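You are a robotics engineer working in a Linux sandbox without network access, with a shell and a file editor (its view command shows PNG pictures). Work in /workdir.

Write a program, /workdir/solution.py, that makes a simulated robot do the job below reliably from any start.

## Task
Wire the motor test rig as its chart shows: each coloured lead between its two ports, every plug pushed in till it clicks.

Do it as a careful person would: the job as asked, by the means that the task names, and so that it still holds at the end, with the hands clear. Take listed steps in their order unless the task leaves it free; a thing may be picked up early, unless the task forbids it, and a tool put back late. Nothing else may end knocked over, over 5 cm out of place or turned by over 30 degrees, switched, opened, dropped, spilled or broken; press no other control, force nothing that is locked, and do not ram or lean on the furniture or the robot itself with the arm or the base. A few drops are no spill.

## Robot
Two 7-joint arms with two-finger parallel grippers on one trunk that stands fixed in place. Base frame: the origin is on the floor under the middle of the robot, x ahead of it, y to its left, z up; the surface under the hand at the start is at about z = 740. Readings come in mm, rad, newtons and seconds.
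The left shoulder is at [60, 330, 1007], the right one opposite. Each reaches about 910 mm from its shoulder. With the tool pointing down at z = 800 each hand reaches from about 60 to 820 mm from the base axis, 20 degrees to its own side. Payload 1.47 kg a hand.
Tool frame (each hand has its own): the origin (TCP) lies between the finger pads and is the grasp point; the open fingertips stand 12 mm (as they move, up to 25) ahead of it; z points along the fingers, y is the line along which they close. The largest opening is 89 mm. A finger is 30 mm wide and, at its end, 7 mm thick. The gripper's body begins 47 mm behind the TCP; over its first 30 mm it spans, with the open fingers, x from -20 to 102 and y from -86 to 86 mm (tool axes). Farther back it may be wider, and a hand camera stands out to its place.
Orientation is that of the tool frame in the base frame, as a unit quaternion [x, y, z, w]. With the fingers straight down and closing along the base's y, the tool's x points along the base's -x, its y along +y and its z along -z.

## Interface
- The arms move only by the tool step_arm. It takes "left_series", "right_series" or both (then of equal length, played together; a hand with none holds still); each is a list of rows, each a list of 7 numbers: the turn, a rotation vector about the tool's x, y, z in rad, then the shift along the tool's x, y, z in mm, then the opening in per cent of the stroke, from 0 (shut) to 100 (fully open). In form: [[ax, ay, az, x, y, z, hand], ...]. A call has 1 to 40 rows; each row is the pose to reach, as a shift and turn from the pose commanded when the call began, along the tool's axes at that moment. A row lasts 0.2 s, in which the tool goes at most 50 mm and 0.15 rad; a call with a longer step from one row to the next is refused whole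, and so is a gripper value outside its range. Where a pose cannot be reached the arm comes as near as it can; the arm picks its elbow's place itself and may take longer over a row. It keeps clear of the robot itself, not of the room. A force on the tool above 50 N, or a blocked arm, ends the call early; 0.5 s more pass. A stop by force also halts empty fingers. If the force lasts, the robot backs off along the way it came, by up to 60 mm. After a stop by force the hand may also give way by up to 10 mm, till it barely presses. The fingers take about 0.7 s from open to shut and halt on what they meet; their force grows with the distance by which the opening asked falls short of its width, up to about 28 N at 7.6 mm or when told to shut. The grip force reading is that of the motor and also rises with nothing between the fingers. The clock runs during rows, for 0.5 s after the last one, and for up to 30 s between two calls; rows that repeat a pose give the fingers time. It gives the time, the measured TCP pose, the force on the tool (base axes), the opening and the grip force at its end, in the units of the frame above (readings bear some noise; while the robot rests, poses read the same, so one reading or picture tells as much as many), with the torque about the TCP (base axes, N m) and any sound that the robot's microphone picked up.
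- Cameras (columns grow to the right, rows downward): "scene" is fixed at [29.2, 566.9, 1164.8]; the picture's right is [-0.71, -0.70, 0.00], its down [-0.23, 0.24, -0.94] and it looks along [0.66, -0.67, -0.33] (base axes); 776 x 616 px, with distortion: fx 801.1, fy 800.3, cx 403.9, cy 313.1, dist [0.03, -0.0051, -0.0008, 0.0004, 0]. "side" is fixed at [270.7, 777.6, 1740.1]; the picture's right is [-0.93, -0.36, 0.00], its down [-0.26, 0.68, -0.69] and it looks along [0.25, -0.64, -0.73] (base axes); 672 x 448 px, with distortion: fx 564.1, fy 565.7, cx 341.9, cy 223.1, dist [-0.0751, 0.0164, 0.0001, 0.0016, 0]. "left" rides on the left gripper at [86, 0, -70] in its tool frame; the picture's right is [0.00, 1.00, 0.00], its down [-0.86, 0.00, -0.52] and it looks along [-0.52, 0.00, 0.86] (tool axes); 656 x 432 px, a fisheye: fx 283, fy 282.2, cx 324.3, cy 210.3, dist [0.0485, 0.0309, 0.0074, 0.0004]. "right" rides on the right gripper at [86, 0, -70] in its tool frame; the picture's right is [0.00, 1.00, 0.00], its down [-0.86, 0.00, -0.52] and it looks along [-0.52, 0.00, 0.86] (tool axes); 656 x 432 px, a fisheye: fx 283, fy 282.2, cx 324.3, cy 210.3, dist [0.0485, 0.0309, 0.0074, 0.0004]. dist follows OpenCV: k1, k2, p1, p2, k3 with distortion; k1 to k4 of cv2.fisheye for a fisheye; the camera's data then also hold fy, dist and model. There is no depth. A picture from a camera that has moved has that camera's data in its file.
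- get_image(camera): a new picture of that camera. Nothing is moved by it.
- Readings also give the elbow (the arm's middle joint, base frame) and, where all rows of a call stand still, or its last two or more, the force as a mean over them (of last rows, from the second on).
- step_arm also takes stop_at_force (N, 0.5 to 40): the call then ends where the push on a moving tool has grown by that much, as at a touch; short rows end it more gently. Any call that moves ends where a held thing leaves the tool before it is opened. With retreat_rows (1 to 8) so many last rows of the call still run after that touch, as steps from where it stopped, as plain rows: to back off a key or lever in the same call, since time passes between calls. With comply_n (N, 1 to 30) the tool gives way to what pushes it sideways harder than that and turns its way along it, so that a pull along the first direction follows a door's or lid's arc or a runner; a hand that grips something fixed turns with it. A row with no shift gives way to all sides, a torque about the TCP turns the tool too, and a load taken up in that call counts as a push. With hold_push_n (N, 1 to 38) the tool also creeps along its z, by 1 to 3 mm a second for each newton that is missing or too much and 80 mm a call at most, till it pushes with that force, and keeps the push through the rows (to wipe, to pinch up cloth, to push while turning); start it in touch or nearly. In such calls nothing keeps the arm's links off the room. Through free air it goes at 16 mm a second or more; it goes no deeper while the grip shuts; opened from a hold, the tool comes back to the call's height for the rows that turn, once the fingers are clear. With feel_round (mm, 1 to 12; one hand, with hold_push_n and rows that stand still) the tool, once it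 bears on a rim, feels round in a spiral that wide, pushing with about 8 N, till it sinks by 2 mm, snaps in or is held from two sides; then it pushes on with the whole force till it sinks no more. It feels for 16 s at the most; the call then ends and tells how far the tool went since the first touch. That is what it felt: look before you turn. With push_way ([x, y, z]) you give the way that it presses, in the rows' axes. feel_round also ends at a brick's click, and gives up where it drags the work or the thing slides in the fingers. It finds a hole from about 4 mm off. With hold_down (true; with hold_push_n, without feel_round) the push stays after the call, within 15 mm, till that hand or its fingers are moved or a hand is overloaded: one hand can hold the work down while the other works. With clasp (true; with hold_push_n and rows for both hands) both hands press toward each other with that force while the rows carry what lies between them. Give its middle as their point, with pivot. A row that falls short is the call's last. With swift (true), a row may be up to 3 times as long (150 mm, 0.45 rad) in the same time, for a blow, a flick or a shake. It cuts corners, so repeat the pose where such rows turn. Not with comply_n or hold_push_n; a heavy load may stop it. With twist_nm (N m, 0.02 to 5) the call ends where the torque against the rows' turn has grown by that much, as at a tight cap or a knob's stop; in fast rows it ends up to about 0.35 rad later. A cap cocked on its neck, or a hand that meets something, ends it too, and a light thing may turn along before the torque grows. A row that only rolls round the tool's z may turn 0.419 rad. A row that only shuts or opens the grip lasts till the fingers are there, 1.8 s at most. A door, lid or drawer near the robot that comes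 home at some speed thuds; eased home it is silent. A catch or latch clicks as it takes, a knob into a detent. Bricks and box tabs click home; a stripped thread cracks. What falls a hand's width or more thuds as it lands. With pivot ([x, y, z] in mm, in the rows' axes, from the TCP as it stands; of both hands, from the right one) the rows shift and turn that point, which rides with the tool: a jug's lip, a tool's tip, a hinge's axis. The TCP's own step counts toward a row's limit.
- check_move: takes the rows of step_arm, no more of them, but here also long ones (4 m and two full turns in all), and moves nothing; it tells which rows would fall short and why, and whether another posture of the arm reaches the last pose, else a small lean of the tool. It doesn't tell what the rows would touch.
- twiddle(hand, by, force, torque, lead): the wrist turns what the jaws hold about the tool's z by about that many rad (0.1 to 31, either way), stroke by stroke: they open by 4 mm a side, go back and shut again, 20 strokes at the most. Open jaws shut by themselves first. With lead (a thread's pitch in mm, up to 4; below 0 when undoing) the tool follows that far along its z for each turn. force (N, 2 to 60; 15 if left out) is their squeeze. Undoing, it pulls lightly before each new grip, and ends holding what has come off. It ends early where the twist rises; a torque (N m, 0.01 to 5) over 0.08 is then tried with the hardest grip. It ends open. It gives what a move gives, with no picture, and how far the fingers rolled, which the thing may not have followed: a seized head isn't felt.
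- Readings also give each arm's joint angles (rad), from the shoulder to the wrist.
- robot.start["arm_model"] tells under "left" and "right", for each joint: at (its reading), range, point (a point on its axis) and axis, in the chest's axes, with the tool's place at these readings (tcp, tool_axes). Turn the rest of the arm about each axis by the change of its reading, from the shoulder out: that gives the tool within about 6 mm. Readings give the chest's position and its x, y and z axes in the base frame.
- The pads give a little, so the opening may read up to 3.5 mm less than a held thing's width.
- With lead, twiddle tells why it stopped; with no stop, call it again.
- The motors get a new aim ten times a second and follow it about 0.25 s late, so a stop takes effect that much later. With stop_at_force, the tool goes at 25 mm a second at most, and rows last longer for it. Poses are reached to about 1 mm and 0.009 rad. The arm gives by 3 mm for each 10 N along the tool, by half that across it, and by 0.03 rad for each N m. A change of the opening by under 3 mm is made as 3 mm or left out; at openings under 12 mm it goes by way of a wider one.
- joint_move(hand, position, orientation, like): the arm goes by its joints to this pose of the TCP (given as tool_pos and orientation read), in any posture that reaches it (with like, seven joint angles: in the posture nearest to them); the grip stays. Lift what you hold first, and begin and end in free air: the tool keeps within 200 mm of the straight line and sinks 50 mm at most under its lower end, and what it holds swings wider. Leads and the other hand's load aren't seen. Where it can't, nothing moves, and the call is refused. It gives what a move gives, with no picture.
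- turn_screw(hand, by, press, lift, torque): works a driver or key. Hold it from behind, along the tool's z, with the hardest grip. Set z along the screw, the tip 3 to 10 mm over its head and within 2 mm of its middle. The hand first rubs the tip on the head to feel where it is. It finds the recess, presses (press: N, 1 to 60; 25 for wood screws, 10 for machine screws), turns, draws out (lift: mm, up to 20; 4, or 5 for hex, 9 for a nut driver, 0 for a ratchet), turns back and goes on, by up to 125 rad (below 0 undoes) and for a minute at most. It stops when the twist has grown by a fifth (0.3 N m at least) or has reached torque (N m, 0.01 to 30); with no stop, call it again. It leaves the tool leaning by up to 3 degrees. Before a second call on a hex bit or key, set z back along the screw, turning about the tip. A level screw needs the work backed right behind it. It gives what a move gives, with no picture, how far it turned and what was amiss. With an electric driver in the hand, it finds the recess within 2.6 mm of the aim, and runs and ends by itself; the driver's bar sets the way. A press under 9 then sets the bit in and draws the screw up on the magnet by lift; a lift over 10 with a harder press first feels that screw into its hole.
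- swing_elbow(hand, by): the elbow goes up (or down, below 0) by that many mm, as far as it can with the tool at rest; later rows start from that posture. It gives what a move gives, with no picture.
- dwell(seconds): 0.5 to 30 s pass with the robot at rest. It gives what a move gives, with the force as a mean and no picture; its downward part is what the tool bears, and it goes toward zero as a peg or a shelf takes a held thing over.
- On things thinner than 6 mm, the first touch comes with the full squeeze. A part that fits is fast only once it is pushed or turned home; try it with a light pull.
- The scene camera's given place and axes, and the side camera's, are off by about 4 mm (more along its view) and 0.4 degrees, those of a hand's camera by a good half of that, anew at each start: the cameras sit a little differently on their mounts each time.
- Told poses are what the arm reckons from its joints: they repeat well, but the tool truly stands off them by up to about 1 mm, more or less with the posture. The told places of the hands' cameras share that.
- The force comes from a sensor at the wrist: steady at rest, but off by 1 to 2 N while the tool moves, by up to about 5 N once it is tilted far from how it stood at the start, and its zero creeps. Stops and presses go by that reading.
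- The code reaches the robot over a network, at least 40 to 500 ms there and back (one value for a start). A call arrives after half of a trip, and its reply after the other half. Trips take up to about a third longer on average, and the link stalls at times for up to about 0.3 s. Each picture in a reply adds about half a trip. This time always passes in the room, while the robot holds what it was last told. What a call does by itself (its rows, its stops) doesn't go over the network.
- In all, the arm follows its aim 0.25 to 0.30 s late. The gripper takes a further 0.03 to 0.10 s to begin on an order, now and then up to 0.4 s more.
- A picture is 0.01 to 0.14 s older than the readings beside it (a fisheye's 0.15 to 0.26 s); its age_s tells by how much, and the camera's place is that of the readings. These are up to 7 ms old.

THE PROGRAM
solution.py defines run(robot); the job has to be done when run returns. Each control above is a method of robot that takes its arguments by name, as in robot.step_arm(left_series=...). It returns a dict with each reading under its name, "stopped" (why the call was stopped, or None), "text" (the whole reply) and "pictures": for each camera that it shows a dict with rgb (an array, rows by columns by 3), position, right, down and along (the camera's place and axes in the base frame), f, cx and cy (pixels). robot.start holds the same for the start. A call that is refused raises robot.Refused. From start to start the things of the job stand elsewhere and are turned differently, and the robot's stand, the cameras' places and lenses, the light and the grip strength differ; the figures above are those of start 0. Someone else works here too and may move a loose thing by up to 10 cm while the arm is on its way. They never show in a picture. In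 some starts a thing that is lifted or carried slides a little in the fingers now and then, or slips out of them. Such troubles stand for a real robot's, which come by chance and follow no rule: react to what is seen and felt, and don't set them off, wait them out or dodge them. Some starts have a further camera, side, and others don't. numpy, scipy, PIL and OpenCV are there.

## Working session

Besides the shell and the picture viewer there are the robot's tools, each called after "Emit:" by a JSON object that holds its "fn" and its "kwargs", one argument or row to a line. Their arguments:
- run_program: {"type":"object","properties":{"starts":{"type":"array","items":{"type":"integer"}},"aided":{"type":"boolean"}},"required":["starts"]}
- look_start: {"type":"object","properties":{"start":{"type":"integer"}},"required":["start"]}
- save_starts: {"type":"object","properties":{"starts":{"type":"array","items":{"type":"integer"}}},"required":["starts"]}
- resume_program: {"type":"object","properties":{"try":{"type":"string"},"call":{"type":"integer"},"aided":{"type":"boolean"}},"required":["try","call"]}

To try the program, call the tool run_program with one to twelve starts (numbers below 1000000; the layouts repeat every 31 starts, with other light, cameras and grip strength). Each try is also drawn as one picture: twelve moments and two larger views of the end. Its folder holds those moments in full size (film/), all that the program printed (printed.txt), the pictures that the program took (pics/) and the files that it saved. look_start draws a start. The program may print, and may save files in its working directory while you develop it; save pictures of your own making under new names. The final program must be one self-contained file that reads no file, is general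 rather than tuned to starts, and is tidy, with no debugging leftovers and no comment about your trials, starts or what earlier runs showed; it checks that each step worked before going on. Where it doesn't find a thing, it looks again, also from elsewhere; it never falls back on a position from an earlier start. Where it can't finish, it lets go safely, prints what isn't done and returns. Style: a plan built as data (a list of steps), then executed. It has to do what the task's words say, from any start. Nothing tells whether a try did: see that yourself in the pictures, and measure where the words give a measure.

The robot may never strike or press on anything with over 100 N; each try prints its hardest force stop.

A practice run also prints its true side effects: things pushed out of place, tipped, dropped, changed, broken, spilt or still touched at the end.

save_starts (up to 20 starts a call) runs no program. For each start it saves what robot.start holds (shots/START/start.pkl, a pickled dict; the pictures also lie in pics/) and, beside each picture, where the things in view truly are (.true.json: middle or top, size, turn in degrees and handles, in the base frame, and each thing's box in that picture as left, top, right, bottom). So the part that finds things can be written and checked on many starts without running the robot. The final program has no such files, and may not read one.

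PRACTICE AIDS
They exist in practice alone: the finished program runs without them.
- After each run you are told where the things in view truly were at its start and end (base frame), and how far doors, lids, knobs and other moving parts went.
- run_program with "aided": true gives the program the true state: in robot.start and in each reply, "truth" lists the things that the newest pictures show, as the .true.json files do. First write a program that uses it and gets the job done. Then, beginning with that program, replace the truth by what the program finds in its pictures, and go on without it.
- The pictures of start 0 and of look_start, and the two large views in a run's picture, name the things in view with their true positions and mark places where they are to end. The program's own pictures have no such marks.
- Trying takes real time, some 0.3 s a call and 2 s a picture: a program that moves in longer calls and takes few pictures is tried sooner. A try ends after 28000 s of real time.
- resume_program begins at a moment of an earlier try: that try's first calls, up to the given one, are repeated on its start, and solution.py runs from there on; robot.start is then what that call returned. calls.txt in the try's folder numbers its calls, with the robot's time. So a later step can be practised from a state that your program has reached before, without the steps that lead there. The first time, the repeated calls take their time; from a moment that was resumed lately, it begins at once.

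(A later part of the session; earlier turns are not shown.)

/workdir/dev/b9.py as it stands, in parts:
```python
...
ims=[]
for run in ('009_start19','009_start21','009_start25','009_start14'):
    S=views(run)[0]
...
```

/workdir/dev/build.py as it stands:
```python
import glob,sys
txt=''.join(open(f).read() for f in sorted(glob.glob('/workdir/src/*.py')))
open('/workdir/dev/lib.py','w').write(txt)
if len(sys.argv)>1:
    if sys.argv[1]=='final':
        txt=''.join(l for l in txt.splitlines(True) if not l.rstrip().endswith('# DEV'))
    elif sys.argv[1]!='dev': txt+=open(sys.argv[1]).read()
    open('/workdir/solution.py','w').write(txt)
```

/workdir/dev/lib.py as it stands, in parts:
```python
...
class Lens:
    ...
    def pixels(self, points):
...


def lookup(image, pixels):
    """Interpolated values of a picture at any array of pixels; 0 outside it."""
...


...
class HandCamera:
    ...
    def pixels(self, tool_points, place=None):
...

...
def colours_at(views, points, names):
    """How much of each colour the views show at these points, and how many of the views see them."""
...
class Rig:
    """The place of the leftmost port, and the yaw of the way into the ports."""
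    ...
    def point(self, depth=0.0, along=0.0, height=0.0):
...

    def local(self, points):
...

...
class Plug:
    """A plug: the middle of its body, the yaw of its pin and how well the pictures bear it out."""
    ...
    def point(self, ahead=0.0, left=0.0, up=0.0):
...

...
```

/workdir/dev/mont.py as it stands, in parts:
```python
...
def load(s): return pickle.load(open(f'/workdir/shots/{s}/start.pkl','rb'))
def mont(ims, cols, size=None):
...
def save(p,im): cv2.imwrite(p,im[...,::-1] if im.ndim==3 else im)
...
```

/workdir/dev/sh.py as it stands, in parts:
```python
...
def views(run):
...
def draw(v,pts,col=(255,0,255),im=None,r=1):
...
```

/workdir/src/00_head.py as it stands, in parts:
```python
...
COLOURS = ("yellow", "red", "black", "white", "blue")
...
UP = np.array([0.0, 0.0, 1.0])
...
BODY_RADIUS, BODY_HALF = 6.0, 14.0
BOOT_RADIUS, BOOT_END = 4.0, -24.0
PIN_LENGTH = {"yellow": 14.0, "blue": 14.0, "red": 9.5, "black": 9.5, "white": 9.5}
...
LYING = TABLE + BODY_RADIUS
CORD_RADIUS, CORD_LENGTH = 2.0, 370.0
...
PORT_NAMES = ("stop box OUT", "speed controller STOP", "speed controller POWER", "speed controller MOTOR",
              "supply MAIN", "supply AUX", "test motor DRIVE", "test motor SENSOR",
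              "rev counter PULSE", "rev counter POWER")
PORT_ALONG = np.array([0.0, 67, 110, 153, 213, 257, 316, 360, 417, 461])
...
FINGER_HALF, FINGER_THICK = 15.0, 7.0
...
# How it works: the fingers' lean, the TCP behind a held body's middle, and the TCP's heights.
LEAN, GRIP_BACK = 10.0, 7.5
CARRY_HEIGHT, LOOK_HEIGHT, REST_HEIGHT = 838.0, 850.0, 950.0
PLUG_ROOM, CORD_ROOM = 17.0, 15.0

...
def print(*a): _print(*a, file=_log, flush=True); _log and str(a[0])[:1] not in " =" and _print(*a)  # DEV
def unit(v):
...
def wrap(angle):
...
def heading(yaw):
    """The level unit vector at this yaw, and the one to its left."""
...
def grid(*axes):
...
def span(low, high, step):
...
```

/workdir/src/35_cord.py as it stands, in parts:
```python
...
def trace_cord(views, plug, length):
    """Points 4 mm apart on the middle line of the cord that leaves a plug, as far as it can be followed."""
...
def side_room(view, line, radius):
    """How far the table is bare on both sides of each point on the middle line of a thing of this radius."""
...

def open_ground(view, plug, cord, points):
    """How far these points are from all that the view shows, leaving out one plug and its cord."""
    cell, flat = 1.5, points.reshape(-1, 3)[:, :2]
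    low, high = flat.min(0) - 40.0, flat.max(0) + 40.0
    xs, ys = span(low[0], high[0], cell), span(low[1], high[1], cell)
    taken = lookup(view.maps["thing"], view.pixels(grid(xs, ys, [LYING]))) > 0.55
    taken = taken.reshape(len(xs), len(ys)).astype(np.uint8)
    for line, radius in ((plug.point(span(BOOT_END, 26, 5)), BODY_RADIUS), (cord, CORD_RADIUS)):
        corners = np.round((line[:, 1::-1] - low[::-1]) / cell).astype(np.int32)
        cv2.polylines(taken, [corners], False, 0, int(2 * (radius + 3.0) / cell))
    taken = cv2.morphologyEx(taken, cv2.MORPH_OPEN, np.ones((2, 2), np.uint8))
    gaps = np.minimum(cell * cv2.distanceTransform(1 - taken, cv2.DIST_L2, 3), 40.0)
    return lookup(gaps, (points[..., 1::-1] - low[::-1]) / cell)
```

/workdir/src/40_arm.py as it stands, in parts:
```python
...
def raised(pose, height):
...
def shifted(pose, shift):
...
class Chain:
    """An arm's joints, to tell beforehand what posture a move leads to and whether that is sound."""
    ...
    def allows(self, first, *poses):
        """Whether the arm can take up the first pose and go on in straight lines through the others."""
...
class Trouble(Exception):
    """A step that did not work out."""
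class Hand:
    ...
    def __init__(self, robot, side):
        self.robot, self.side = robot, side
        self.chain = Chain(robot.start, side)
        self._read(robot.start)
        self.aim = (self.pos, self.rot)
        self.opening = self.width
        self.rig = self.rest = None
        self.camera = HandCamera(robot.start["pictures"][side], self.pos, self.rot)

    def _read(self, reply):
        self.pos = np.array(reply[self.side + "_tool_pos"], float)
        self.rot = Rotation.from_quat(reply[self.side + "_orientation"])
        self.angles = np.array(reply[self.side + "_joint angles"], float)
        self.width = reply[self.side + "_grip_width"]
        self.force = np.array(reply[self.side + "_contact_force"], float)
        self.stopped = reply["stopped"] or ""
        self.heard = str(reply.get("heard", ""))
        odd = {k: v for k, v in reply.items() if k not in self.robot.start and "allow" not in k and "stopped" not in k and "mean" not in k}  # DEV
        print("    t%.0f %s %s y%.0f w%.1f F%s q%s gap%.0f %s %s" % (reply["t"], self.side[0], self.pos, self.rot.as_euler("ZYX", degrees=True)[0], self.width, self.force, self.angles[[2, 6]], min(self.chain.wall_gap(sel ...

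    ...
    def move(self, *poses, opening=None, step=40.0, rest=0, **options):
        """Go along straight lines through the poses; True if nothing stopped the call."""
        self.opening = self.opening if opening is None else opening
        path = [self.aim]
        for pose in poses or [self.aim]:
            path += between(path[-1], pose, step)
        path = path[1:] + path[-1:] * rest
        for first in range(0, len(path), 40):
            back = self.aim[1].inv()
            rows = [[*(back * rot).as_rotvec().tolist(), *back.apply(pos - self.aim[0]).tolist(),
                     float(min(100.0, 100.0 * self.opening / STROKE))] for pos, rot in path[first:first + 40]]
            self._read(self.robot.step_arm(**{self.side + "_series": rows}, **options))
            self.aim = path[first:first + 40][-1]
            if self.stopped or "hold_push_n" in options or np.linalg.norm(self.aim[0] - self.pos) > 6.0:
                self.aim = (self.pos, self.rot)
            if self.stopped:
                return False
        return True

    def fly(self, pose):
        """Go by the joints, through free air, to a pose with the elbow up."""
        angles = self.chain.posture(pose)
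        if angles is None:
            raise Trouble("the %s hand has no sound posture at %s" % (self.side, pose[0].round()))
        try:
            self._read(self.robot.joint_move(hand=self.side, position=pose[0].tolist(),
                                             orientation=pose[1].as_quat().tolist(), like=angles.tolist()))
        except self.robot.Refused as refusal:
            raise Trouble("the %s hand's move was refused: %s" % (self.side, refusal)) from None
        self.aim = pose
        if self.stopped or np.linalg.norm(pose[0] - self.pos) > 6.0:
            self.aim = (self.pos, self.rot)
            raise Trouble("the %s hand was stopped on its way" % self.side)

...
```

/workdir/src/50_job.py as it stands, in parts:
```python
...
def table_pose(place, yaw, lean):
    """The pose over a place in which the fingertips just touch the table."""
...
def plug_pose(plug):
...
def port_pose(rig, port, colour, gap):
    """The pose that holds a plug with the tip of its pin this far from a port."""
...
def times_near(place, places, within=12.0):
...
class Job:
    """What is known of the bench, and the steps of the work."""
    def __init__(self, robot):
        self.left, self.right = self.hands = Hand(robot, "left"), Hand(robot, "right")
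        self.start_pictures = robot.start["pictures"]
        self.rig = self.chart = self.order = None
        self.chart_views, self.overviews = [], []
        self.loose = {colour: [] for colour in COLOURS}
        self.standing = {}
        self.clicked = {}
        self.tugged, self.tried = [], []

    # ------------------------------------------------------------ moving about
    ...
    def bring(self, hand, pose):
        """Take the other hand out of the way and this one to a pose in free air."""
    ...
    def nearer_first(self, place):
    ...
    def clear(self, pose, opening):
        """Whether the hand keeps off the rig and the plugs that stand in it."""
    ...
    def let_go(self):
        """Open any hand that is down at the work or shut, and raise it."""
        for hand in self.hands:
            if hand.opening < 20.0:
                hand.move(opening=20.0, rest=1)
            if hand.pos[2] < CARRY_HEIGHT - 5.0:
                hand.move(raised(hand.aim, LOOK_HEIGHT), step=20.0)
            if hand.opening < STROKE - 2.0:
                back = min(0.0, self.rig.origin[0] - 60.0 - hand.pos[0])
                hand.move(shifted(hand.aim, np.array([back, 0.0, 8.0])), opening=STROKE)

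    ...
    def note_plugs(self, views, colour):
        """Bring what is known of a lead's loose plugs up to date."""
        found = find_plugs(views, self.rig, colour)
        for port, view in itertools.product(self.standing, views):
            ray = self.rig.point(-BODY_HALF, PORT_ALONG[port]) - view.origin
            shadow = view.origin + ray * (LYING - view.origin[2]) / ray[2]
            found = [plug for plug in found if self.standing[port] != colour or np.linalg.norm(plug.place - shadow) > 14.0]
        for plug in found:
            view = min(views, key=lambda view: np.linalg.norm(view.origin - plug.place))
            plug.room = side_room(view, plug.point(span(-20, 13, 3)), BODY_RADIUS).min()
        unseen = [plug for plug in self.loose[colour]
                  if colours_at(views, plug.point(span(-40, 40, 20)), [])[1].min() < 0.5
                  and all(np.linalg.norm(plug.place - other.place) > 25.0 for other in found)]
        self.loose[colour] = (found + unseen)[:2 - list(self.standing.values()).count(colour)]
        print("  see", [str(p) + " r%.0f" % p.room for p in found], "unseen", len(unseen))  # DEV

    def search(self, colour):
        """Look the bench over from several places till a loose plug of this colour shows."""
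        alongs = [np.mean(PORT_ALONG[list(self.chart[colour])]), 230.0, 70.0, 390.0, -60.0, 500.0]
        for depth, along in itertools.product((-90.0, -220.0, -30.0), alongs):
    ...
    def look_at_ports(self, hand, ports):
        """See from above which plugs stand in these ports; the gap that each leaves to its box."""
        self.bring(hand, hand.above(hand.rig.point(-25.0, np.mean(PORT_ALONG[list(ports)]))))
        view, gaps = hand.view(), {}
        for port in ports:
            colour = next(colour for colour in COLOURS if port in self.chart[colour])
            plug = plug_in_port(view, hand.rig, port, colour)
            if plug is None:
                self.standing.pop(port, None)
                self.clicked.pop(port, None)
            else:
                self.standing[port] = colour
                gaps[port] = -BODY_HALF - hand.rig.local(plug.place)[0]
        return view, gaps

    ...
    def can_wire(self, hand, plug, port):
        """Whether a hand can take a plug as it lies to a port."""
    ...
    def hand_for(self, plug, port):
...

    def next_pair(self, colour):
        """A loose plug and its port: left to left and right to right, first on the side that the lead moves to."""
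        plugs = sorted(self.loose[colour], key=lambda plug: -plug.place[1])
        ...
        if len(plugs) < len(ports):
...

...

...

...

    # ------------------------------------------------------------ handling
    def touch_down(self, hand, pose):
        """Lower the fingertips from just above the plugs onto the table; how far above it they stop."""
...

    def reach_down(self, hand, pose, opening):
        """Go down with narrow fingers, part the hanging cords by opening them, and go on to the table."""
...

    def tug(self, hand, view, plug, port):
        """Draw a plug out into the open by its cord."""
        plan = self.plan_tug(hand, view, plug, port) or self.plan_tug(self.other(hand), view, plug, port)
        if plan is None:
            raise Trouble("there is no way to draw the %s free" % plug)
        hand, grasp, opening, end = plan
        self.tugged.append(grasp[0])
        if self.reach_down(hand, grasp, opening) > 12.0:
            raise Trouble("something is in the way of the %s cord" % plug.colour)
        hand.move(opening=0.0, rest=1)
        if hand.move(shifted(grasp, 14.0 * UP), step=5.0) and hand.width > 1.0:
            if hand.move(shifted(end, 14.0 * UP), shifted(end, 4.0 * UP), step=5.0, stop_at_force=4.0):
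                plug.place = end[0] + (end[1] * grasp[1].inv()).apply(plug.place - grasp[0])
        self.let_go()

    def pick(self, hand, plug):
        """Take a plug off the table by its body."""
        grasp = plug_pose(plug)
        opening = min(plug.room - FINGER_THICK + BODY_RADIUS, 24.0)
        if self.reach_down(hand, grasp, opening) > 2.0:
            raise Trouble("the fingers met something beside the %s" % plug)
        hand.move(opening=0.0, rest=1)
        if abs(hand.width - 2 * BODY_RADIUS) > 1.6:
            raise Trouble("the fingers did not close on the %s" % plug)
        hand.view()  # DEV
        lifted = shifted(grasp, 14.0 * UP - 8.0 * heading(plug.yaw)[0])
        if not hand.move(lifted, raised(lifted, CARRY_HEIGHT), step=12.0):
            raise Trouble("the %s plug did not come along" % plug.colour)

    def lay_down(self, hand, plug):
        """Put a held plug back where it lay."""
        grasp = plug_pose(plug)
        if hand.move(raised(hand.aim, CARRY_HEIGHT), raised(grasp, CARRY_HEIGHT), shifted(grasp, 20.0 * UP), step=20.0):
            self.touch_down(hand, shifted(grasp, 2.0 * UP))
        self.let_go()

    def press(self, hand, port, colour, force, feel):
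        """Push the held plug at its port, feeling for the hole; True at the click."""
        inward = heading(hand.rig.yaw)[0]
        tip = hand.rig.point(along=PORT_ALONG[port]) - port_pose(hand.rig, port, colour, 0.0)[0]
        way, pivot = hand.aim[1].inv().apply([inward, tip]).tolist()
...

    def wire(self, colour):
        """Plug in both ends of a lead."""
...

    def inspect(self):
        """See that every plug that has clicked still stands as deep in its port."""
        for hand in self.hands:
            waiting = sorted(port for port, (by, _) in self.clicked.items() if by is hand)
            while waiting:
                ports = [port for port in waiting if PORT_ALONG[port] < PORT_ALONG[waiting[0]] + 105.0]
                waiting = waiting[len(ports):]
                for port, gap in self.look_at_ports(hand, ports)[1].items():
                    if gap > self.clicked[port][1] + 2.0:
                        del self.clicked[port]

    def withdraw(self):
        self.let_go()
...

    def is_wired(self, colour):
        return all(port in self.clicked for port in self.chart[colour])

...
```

View /workdir/view/s.png

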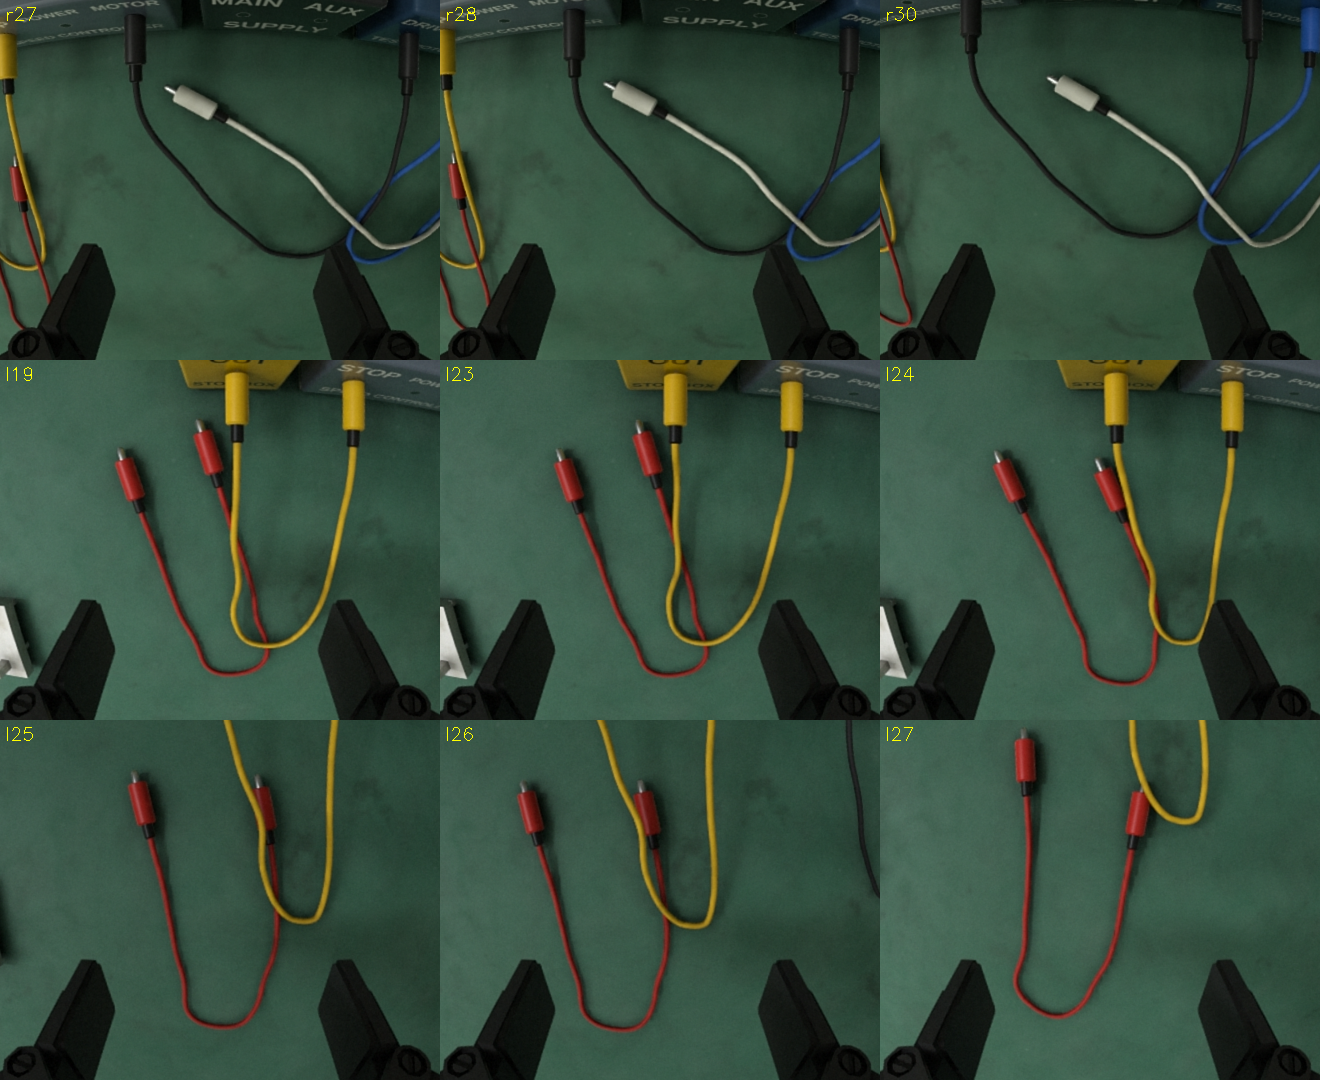

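```bash
cd /workdir; python - <<'E'
import re
def sub(path,start,end,new):
    s=open(path).read(); i=s.index(start); j=s.index(end,i); open(path,'w').write(s[:i]+new+s[j:])
def rep(path,a,b):
    s=open(path).read(); assert a in s,a; open(path,'w').write(s.replace(a,b))
J='src/50_job.py'
rep('src/00_head.py','LEAN, GRIP_BACK = 10.0, 7.5','LEAN, GRIP_BACK = 10.0, 12.0')
rep('src/40_arm.py','''        self.heard = str(reply.get("heard", ""))
''','''        self.clicks += "snap" in str(reply.get("heard"))
''')
rep('src/40_arm.py','''        self.chain = Chain(robot.start, side)
''','''        self.chain = Chain(robot.start, side)
        self.clicks = 0
''')
rep('src/40_arm.py','''            if self.stopped or "hold_push_n" in options or np.linalg.norm(self.aim[0] - self.pos) > 6.0:
                self.aim = (self.pos, self.rot)
''','''            if self.stopped or "feel_round" in options:
                self.aim = (self.pos, self.rot)
            elif "hold_push_n" in options or np.linalg.norm(self.aim[0] - self.pos) > 6.0:
                self.aim = (self.pos, self.aim[1])
''')
rep(J,'''        self.tugged, self.tried = [], []
''','''        self.tugged, self.tried = {colour: [] for colour in COLOURS}, []
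''')
rep(J,'''                hand.move(raised(hand.aim, LOOK_HEIGHT), step=20.0)
''','''                hand.move(raised(shifted(hand.aim, np.array([-3.0, 0.0, 0.0])), LOOK_HEIGHT), step=20.0)
''')
sub(J,'        for plug in found:\n            view = min','        self.loose[colour] = (found','''        for plug in found:
            view = min(views, key=lambda view: np.linalg.norm(view.origin - plug.place))
            plug.room = side_room(view, plug.point(span(-24, 9, 3)), BODY_RADIUS).min() if plug.match > 0.42 else COVERED
        unseen = []
        for plug in self.loose[colour]:
            shown, count = colours_at(views, plug.point(*grid(span(-12, 12, 4), span(-4, 4, 2)).T), [colour])
            if all(np.linalg.norm(plug.place - other.place) > 25.0 for other in found):
                if colours_at(views, plug.point(span(-40, 40, 20)), [])[1].min() < 0.5:
                    unseen.append(plug)
                elif shown[colour].mean() > 0.3:
                    unseen.append(Plug(colour, plug.place, plug.yaw, room=COVERED))
''')
rep(J,'shown, count = colours_at(views, plug.point(*grid','shown, _ = colours_at(views, plug.point(*grid')
rep('src/00_head.py','PLUG_ROOM, CORD_ROOM = 17.0, 15.0','PLUG_ROOM, CORD_ROOM, COVERED = 17.0, 15.0, 7.0')
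sub(J,'    def next_pair(self','    # ------------------------------------------------------------ handling','''    def pairs(self, colour):
        """The loose plugs with their ports, left to left and right to right, first the side that the lead moves to."""
        plugs = sorted(self.loose[colour], key=lambda plug: -plug.place[1])
        ports = [port for port in self.chart[colour] if port not in self.standing]
        offsets = [self.rig.local(plug.place)[1] for plug in plugs]
        if len(plugs) < 2:
            return [(plug, min(ports, key=lambda port: abs(PORT_ALONG[port] - offsets[0]))) for plug in plugs]

        def drawback(end):
            crossing = (PORT_ALONG[ports[end]] - offsets[1 - end]) * (1, -1)[end]
            hindered = plugs[end].room < PLUG_ROOM or self.hand_for(plugs[end], ports[end]) is None
            return 0.1 * crossing + 100.0 * (crossing > -15.0) + 50.0 * hindered

        return [(plugs[end], ports[end]) for end in sorted((0, 1), key=drawback)]

    def cord_grasps(self, hand, view, plug, cord):
        """Places where a hand can take a plug's cord: (drawback, mm from the plug, pose, opening)."""
        line = np.vstack([plug.point(np.array([-16.0, -20.0])), cord])
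        rooms = side_room(view, line, np.r_[BODY_RADIUS, [BOOT_RADIUS] * 2, [CORD_RADIUS] * (len(line) - 3)])
        for index in range(4, len(line) - 4, 2):
            spot, toward = line[index - 3:index + 4].mean(0), line[index - 4] - line[index + 4]
            yaw, room = np.degrees(np.arctan2(toward[1], toward[0])), rooms[index - 4:index + 5].min()
            opening = np.clip(room - FINGER_THICK + BOOT_RADIUS, 13.0, 22.0)
            drawback = (2.0 * index + 45.0 * max(0.0, CORD_ROOM - room) - 5.0 * min(room, 22.0)
                        + 120.0 * times_near(spot, self.tugged[plug.colour]))
            for turn in sorted((yaw, yaw + 180.0), key=lambda turn: abs(wrap(turn))):
                pose = table_pose(spot, turn, 0.0)
                if self.clear(pose, opening) and hand.chain.allows(raised(pose, LOOK_HEIGHT), pose):
                    yield drawback, 4.0 * (index - 2), pose, opening
                    break

    def plan_tug(self, hand, view, plug, port):
        """Where to take a plug's cord and where to draw it, so that the plug comes to lie free and in reach."""
        cord = trace_cord([view], plug, 190.0)
        free_ground = open_ground(view, plug, cord)
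        wanted = 25.0 + 25.0 * min(len(self.tugged[plug.colour]), 3)
        shifts = grid(span(-260, 60, 10), span(-180, 180, 15), [0])
        options = []
        for drawback, length, grasp, opening in self.cord_grasps(hand, view, plug, cord):
            spot = np.r_[grasp[0][:2], LYING]
            places, axes = dragged(plug, spot, length, shifts)
            depth, along, _ = self.rig.local(places).T
            moved = np.linalg.norm(places - plug.place, axis=1)
            possible = (moved > 15.0) & (depth < -60.0) & (depth > -330.0) & (along > -90.0) & (along < PORT_ALONG[-1] + 110.0)
            possible &= self.rig.local(spot + shifts)[:, 1] > -130.0
            for other in set(self.chart[plug.colour]) & set(self.standing):
                anchor = self.rig.point(BOOT_END - BODY_HALF, PORT_ALONG[other])
                possible &= np.linalg.norm(spot + shifts - anchor, axis=1) < CORD_LENGTH - length - 40.0
            doubt = min(0.1 * length, 10.0)
            gaps = free_ground(places[:, None] + axes[:, None] * np.linspace(-26, 20 + 2 * doubt, 9)[:, None]).min(1)
            cost = (drawback + np.linalg.norm(shifts * (0.6, 1.0, 0.0), axis=1) + 3.0 * np.maximum(wanted - moved, 0.0)
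                    + 14.0 * np.maximum(27.0 + doubt - gaps, 0.0) + 60.0 * (1.0 - axes @ heading(plug.yaw)[0]))
            for k in [k for k in np.argsort(cost) if possible[k]][:40]:
                landed = Plug(plug.colour, places[k], np.degrees(np.arctan2(axes[k, 1], axes[k, 0])))
                landed.note = "at %d open %.0f move %s gap %.0f cost %.0f" % (length, opening, shifts[k, :2], gaps[k], cost[k])  # DEV
                options.append((cost[k], grasp, opening, shifted(grasp, shifts[k]), landed))
        for _, grasp, opening, end, landed in sorted(options, key=lambda option: option[0])[:300]:
            if self.clear(end, 20.0) and self.hand_for(landed, port) and hand.chain.allows(grasp, end):
                print("  tug", landed.note, "to", landed)  # DEV
                return hand, grasp, opening, end, landed
        return None

''')
sub(J,'    def tug(self','    def wire(self','''    def tug(self, hand, view, plug, port):
        """Draw a plug out into the open by its cord."""
        plan = self.plan_tug(hand, view, plug, port) or self.plan_tug(self.other(hand), view, plug, port)
        self.tugged[plug.colour].append(plan[1][0] if plan else plug.place)
        if plan is None:
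            self.tried.clear()
            raise Trouble("there is no way to draw the %s free" % plug)
        hand, grasp, opening, end, landed = plan
        if self.reach_down(hand, grasp, opening) > 12.0:
            raise Trouble("something is in the way of the %s cord" % plug.colour)
        hand.move(opening=0.0, rest=1)
        if hand.move(shifted(grasp, 14.0 * UP), step=5.0) and hand.width > 1.0:
            if hand.move(shifted(end, 14.0 * UP), shifted(end, 4.0 * UP), step=5.0, stop_at_force=4.0):
                plug.place, plug.yaw = landed.place, landed.yaw
        self.let_go()

    def pick(self, hand, plug):
        """Take a plug off the table by its body."""
        grasp = plug_pose(plug)
        if self.reach_down(hand, grasp, np.clip(plug.room - FINGER_THICK + BODY_RADIUS, 16.0, 24.0)) > 2.0:
            self.tried.append(plug.place)
            raise Trouble("the fingers met something beside the %s" % plug)
        if not hand.grip(2 * BODY_RADIUS):
            raise Trouble("the fingers did not close on the %s" % plug)
        hand.view()  # DEV
        lifted = shifted(grasp, 14.0 * UP - 8.0 * heading(plug.yaw)[0])
        if not hand.move(lifted, raised(lifted, CARRY_HEIGHT), step=12.0):
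            raise Trouble("the %s plug did not come along" % plug.colour)

    def lay_down(self, hand, plug):
        """Put the held plug on the table as given."""
        grasp = plug_pose(plug)
        if hand.move(raised(hand.aim, CARRY_HEIGHT), raised(grasp, CARRY_HEIGHT), shifted(grasp, 20.0 * UP), step=20.0):
            self.touch_down(hand, shifted(grasp, 2.0 * UP))
        self.let_go()

    def push(self, hand, port, colour, force, feel=None):
        """Push the held plug straight at its port, or feel round for the hole; how far its pin then is past the face."""
        inward, touching = heading(hand.rig.yaw)[0], port_pose(hand.rig, port, colour, 0.0)[0]
        way, tip = hand.aim[1].inv().apply([inward, hand.rig.point(along=PORT_ALONG[port]) - touching]).tolist()
        hand.move(rest=6, hold_push_n=force, push_way=way, **({"feel_round": feel, "pivot": tip} if feel else {}))
        print("  push", force, feel, "entered %.1f" % ((hand.pos - touching) @ inward), hand.pos, hand.force, hand.clicks)  # DEV
        return (hand.pos - touching) @ inward

    def enter(self, hand, port, colour):
        """Set the held plug's pin into its port; True once it sinks in."""
        ready = port_pose(hand.rig, port, colour, 8.0)
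        for feel in (None, 4.0, 7.0):
            above = shifted(ready, 14.0 * UP * (feel is None))
            if not hand.move(above, ready, step=12.0, rest=1):
                raise Trouble("the %s plug was lost before its port" % colour)
            touch = self.push(hand, port, colour, LIGHT)
            if self.push(hand, port, colour, FIRM, feel) > min(touch + 2.5, 5.0) or hand.clicks:
                return True
            self.push(hand, port, colour, LIGHT)
        return False

    def seat(self, hand, port, colour):
        """Push the held plug, whose pin is in its port, to the bottom and ease off; True if it has clicked."""
        for _ in range(2):
            self.push(hand, port, colour, HARD)
            self.push(hand, port, colour, LIGHT)
            if hand.clicks:
                return True
        return False

    def take_out(self, hand, plug):
        """Draw the held plug back from its port and put it on the table."""
        if hand.move(shifted(hand.aim, -28.0 * heading(hand.rig.yaw)[0]), step=4.0, rest=2):
            self.lay_down(hand, plug)

    def confirm(self, hand, port, home):
        """Let go of a plug in its port and look whether it stays there."""
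        colour = next(colour for colour in COLOURS if port in self.chart[colour])
        self.let_go()
        view, gaps = self.look_at_ports(hand, [port])
        if home and port in gaps:
            self.clicked.add(port)
            self.seated[port] = hand, gaps[port]
            self.tugged[colour].clear()
        self.note_plugs([view], colour)

    def plug_in(self, hand, plug, port):
        """Take a loose plug to its port and push it home."""
        colour = plug.colour
        self.tried.append(plug.place)
        self.pick(hand, plug)
        self.loose[colour] = [other for other in self.loose[colour] if other is not plug]
        if not hand.move(raised(port_pose(hand.rig, port, colour, 25.0), CARRY_HEIGHT), step=20.0):
            raise Trouble("the %s plug was lost on its way" % colour)
        hand.view()  # DEV
        hand.clicks = 0
        if not self.enter(hand, port, colour):
            self.take_out(hand, plug)
            self.loose[colour].append(plug)
            raise Trouble("the %s plug did not find the %s port" % (colour, PORT_NAMES[port]))
        self.confirm(hand, port, self.seat(hand, port, colour))

    def push_home(self, port):
        """Take hold of a plug that stands in its port but is not home and push again, or else take it out."""
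        colour = self.standing[port]
        hand = self.nearer_first(self.rig.point(along=PORT_ALONG[port]))[0]
        gap = self.look_at_ports(hand, [port])[1].get(port)
        if gap is None:
            return
        grasp = shifted(port_pose(hand.rig, port, colour, gap - PIN_LENGTH[colour]), -5.0 * UP)
        self.bring(hand, raised(grasp, LOOK_HEIGHT))
        hand.move(raised(grasp, CARRY_HEIGHT), opening=26.0, rest=3)
        if not hand.move(grasp, step=5.0, stop_at_force=4.0):
            raise Trouble("the fingers met something at the %s port" % PORT_NAMES[port])
        hand.clicks = 0
        if not hand.grip(2 * BODY_RADIUS):
            raise Trouble("the fingers did not close on the plug in the %s port" % PORT_NAMES[port])
        home = self.seat(hand, port, colour) or port in self.clicked
        if not home:
            self.take_out(hand, Plug(colour, hand.rig.point(-75.0, PORT_ALONG[port], LYING - hand.rig.origin[2]), 0.0))
        self.confirm(hand, port, home)

    def choose(self, colour):
        """Look straight down on the loose plug that is to go next: (hand, view, plug, port), or None if it is gone."""
        plug, port = self.pairs(colour)[0]
        for settled in (False, True):
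            place = plug.point(-15.0)
            hands = [self.hand_for(plug, port)] + self.nearer_first(place)
            hand = next((hand for hand in hands if hand and hand.chain.allows(hand.above(place))), None)
            if hand is None:
                self.loose[colour].clear()
                raise Trouble("the %s is out of reach" % plug)
            self.bring(hand, hand.above(place))
            view = hand.view()
            self.note_plugs([view], colour)
            pairs = self.pairs(colour)
            if not pairs:
                return None
            plug, port = min(pairs, key=lambda pair: settled * np.linalg.norm(pair[0].place - place))
            print("  next", plug, "r%.0f" % plug.room, hand.side[0] + str(len(hand.shots) - 1), "port", port, "" if self.can_wire(hand, plug, port) else "unable")  # DEV
            if np.linalg.norm(plug.point(-15.0) - place) < 35.0 and (
                    self.can_wire(hand, plug, port) or not self.hand_for(plug, port)):
                break
        return hand, view, plug, port

    def advance(self, colour):
        """Do the next thing that a lead needs."""
        for port in self.chart[colour]:
            if port in self.standing and port not in self.seated:
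                return self.push_home(port)
        if not self.loose[colour]:
            self.search(colour)
        choice = self.choose(colour)
        if choice is None:
            return None
        hand, view, plug, port = choice
        roomy = plug.room >= PLUG_ROOM - 2.5 * len(self.tugged[colour])
        if roomy and times_near(plug.place, self.tried) < 2 and self.can_wire(hand, plug, port):
            return self.plug_in(hand, plug, port)
        return self.tug(hand, view, plug, port)

''')
sub(J,'    def inspect(self','    def withdraw','''    def inspect(self):
        """See that every plug still stands as deep in its port as when it was pushed home."""
        for hand in self.hands:
            waiting = sorted(port for port, (by, _) in self.seated.items() if by is hand)
            while waiting:
                ports = [port for port in waiting if PORT_ALONG[port] < PORT_ALONG[waiting[0]] + 105.0]
                waiting = waiting[len(ports):]
                for port, gap in self.look_at_ports(hand, ports)[1].items():
                    if gap > self.seated[port][1] + 1.3:
                        del self.seated[port]

''')
rep(J,'return all(port in self.clicked for port','return all(port in self.seated for port')
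rep(J,'''        self.standing = {}
        self.clicked = {}
''','''        self.standing, self.seated, self.clicked = {}, {}, set()
''')
rep(J,'''                self.clicked.pop(port, None)
''','''                self.seated.pop(port, None)
                self.clicked.discard(port)
''')
rep('src/00_head.py','PLUG_ROOM, CORD_ROOM, COVERED = 17.0, 15.0, 7.0\n','PLUG_ROOM, CORD_ROOM, COVERED = 17.0, 15.0, 7.0\nLIGHT, FIRM, HARD = 3.5, 22.0, 38.0\n')
rep('src/40_arm.py','''    def fly(self, pose):''','''    def grip(self, width):
        """Shut the fingers; True if they halt on something of this width."""
        self.move(opening=0.0, rest=1)
        return abs(self.width - width) < 1.6

    def fly(self, pose):''')
C='src/35_cord.py'
s=open(C).read(); i=s.index('def open_ground')
open(C,'w').write(s[:i]+'''def open_ground(view, plug, cord):
    """A function that tells how far points are from all that the view shows, leaving out one plug and its cord."""
    cell, low = 1.5, plug.place[:2] - (330.0, 270.0)
    xs, ys = low[0] + span(0, 450, cell), low[1] + span(0, 540, cell)
    taken = lookup(view.maps["thing"], view.pixels(grid(xs, ys, [LYING]))) > 0.55
    taken = taken.reshape(len(xs), len(ys)).astype(np.uint8)
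    for line, radius in ((plug.point(span(BOOT_END, 26, 5)), BODY_RADIUS), (cord, CORD_RADIUS)):
        corners = np.round((line[:, 1::-1] - low[::-1]) / cell).astype(np.int32)
        cv2.polylines(taken, [corners], False, 0, int(2 * (radius + 3.0) / cell))
    taken = cv2.morphologyEx(taken, cv2.MORPH_OPEN, np.ones((2, 2), np.uint8))
    gaps = np.minimum(cell * cv2.distanceTransform(1 - taken, cv2.DIST_L2, 3), 40.0)
    return lambda points: lookup(gaps, (points[..., 1::-1] - low[::-1]) / cell)


def dragged(plug, spot, length, shifts):
    """Where a plug ends and which way it points, for each shift of a spot this far along its cord.

    A short piece of cord carries the plug along stiffly; a longer one first straightens and then tows it."""
    boot, nose = (np.tile(plug.point(ahead), (len(shifts), 1)) for ahead in (BOOT_END, 4.0))
    if length < 20.0:
        return plug.place + shifts, unit(nose - boot)
    for share in np.linspace(0.05, 1.0, 20):
        leash = spot + share * shifts - boot
        boot = boot + leash * np.maximum(1.0 - length / np.linalg.norm(leash, axis=1, keepdims=True), 0.0)
        nose = boot + (4.0 - BOOT_END) * unit(nose - boot)
    return boot - BOOT_END * unit(nose - boot), unit(nose - boot)


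''')
E
python dev/build.py dev; cat > dev/c1.py <<'E'
# offline check of tug plans on logged views
from sh import *
import sys,time,lib
lib.print=print
class Rb: pass
def job_for(s,y0,standing):
    rb=Rb(); rb.start=load(s); lib.print=lambda *a:None
    j=Job(rb); j.rig=j.left.rig=j.right.rig=Rig(np.array([705,y0,778.]),0.); j.right.chain.wall=y0-695
    j.chart={'yellow':(0,1),'red':(2,4),'black':(3,6),'white':(5,9),'blue':(7,8)}
    j.standing={p:c for c in j.chart for p in j.chart[c] if p in standing}
    lib.print=print
    return j
ims=[]
ALL=set(range(10))
for run,s,y0,sh,col,st,pick in (('009_start19',19,205,'l19','red',ALL-{2,4},(666,221)),('009_start19',19,205,'l25','red',ALL-{2,4},(596,173)),('009_start2',2,205,'l17','red',ALL-{2,4},(635,195)),('009_start2',2,205,'l19','red',ALL-{2,4},(593,199)),
   ('009_start17',17,205,'l13','red',ALL-{2,4,3,6},(661,196)),('009_start21',21,205,'r25','white',ALL-{2,4,5},(597,85)),('009_start19',19,205,'r25','white',ALL-{2,4,5},(684,10)),('009_start25',25,205,'r5','black',{0,1},(548,-113)),('009_start9',9,155,'r40','white',ALL-{2,4,5},(627,-21))):
    j=job_for(s,y0,st); v=views(run)[sh[0]=='r'][int(sh[1:])]; hand=j.hands[sh[0]=='r']
    j.note_plugs([v],col); plug,port=min(j.pairs(col),key=lambda p:np.linalg.norm(p[0].place[:2]-pick))
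    t=time.time(); plan=j.plan_tug(hand,v,plug,port); print('t',time.time()-t)
    im=draw(v,trace_cord([v],plug,190.))
    if plan:
        _,g,o,e,l=plan
        im=draw(v,np.linspace(np.r_[g[0][:2],742],np.r_[e[0][:2],742],30),(0,255,255),im); im=draw(v,[np.r_[g[0][:2],742]],(0,255,255),im,4); im=draw(v,l.point(span(-24,24,3)),(255,255,255),im,2)
    ims.append(im[20:400,108:548])
save('/workdir/view/s.png',mont(ims,3))
E
cd dev; python c1.py
```

```text
  see ['red plug at (666, 221, 746), yaw 18 m0.76 r10', 'red plug at (650, 274, 746), yaw 18 m0.70 r30'] unseen 0
  tug at 160 open 22 move [-260.  -15.] gap 38 cost 132 to red plug at (416, 184, 746), yaw 5 m0.00
t 0.1780242919921875
  see ['red plug at (600, 254, 746), yaw 13 m0.71 r30', 'red plug at (596, 173, 746), yaw 11 m0.38 r7'] unseen 0
  tug at 80 open 22 move [-150.  -15.] gap 35 cost 28 to red plug at (446, 157, 746), yaw 6 m0.00
t 0.17650747299194336
  see ['red plug at (635, 195, 746), yaw -1 m0.74 r10', 'red plug at (636, 251, 746), yaw -1 m0.72 r30'] unseen 0
  tug at 112 open 22 move [-200.  -60.] gap 40 cost 86 to red plug at (432, 171, 746), yaw 13 m0.00
t 0.17965078353881836
  see ['red plug at (610, 245, 746), yaw 9 m0.76 r30', 'red plug at (593, 199, 746), yaw 6 m0.30 r7'] unseen 0
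  tug at 80 open 16 move [-140.  -60.] gap 36 cost 56 to red plug at (447, 161, 746), yaw 20 m0.00
t 0.17902016639709473
  see ['red plug at (661, 196, 746), yaw -1 m0.76 r10', 'red plug at (663, 251, 746), yaw -1 m0.73 r30'] unseen 0
  tug at 144 open 22 move [-220.  -30.] gap 40 cost 102 to red plug at (442, 190, 746), yaw 5 m0.00
t 0.18019604682922363
  see ['white plug at (597, 85, 746), yaw 89 m0.72 r10'] unseen 0
  tug at 64 open 18 move [  30. -120.] gap 29 cost 109 to white plug at (609, -36, 746), yaw 100 m0.00
t 0.18003249168395996
  see ['white plug at (684, 10, 746), yaw 50 m0.73 r24'] unseen 0
  tug at 48 open 22 move [-60.   0.] gap 40 cost -42 to white plug at (645, -21, 746), yaw 28 m0.00
t 0.10860633850097656
  see ['black plug at (565, -166, 746), yaw 18 m0.54 r30', 'black plug at (548, -113, 746), yaw 17 m0.50 r14'] unseen 0
  tug at 56 open 20 move [-120.  -30.] gap 36 cost 0 to black plug at (429, -147, 746), yaw 15 m0.00
t 0.16779136657714844
  see ['white plug at (627, -21, 746), yaw 46 m0.61 r10'] unseen 0
  tug at 16 open 13 move [-30.   0.] gap 30 cost -45 to white plug at (597, -21, 746), yaw 46 m0.00
t 0.19318771362304688
```

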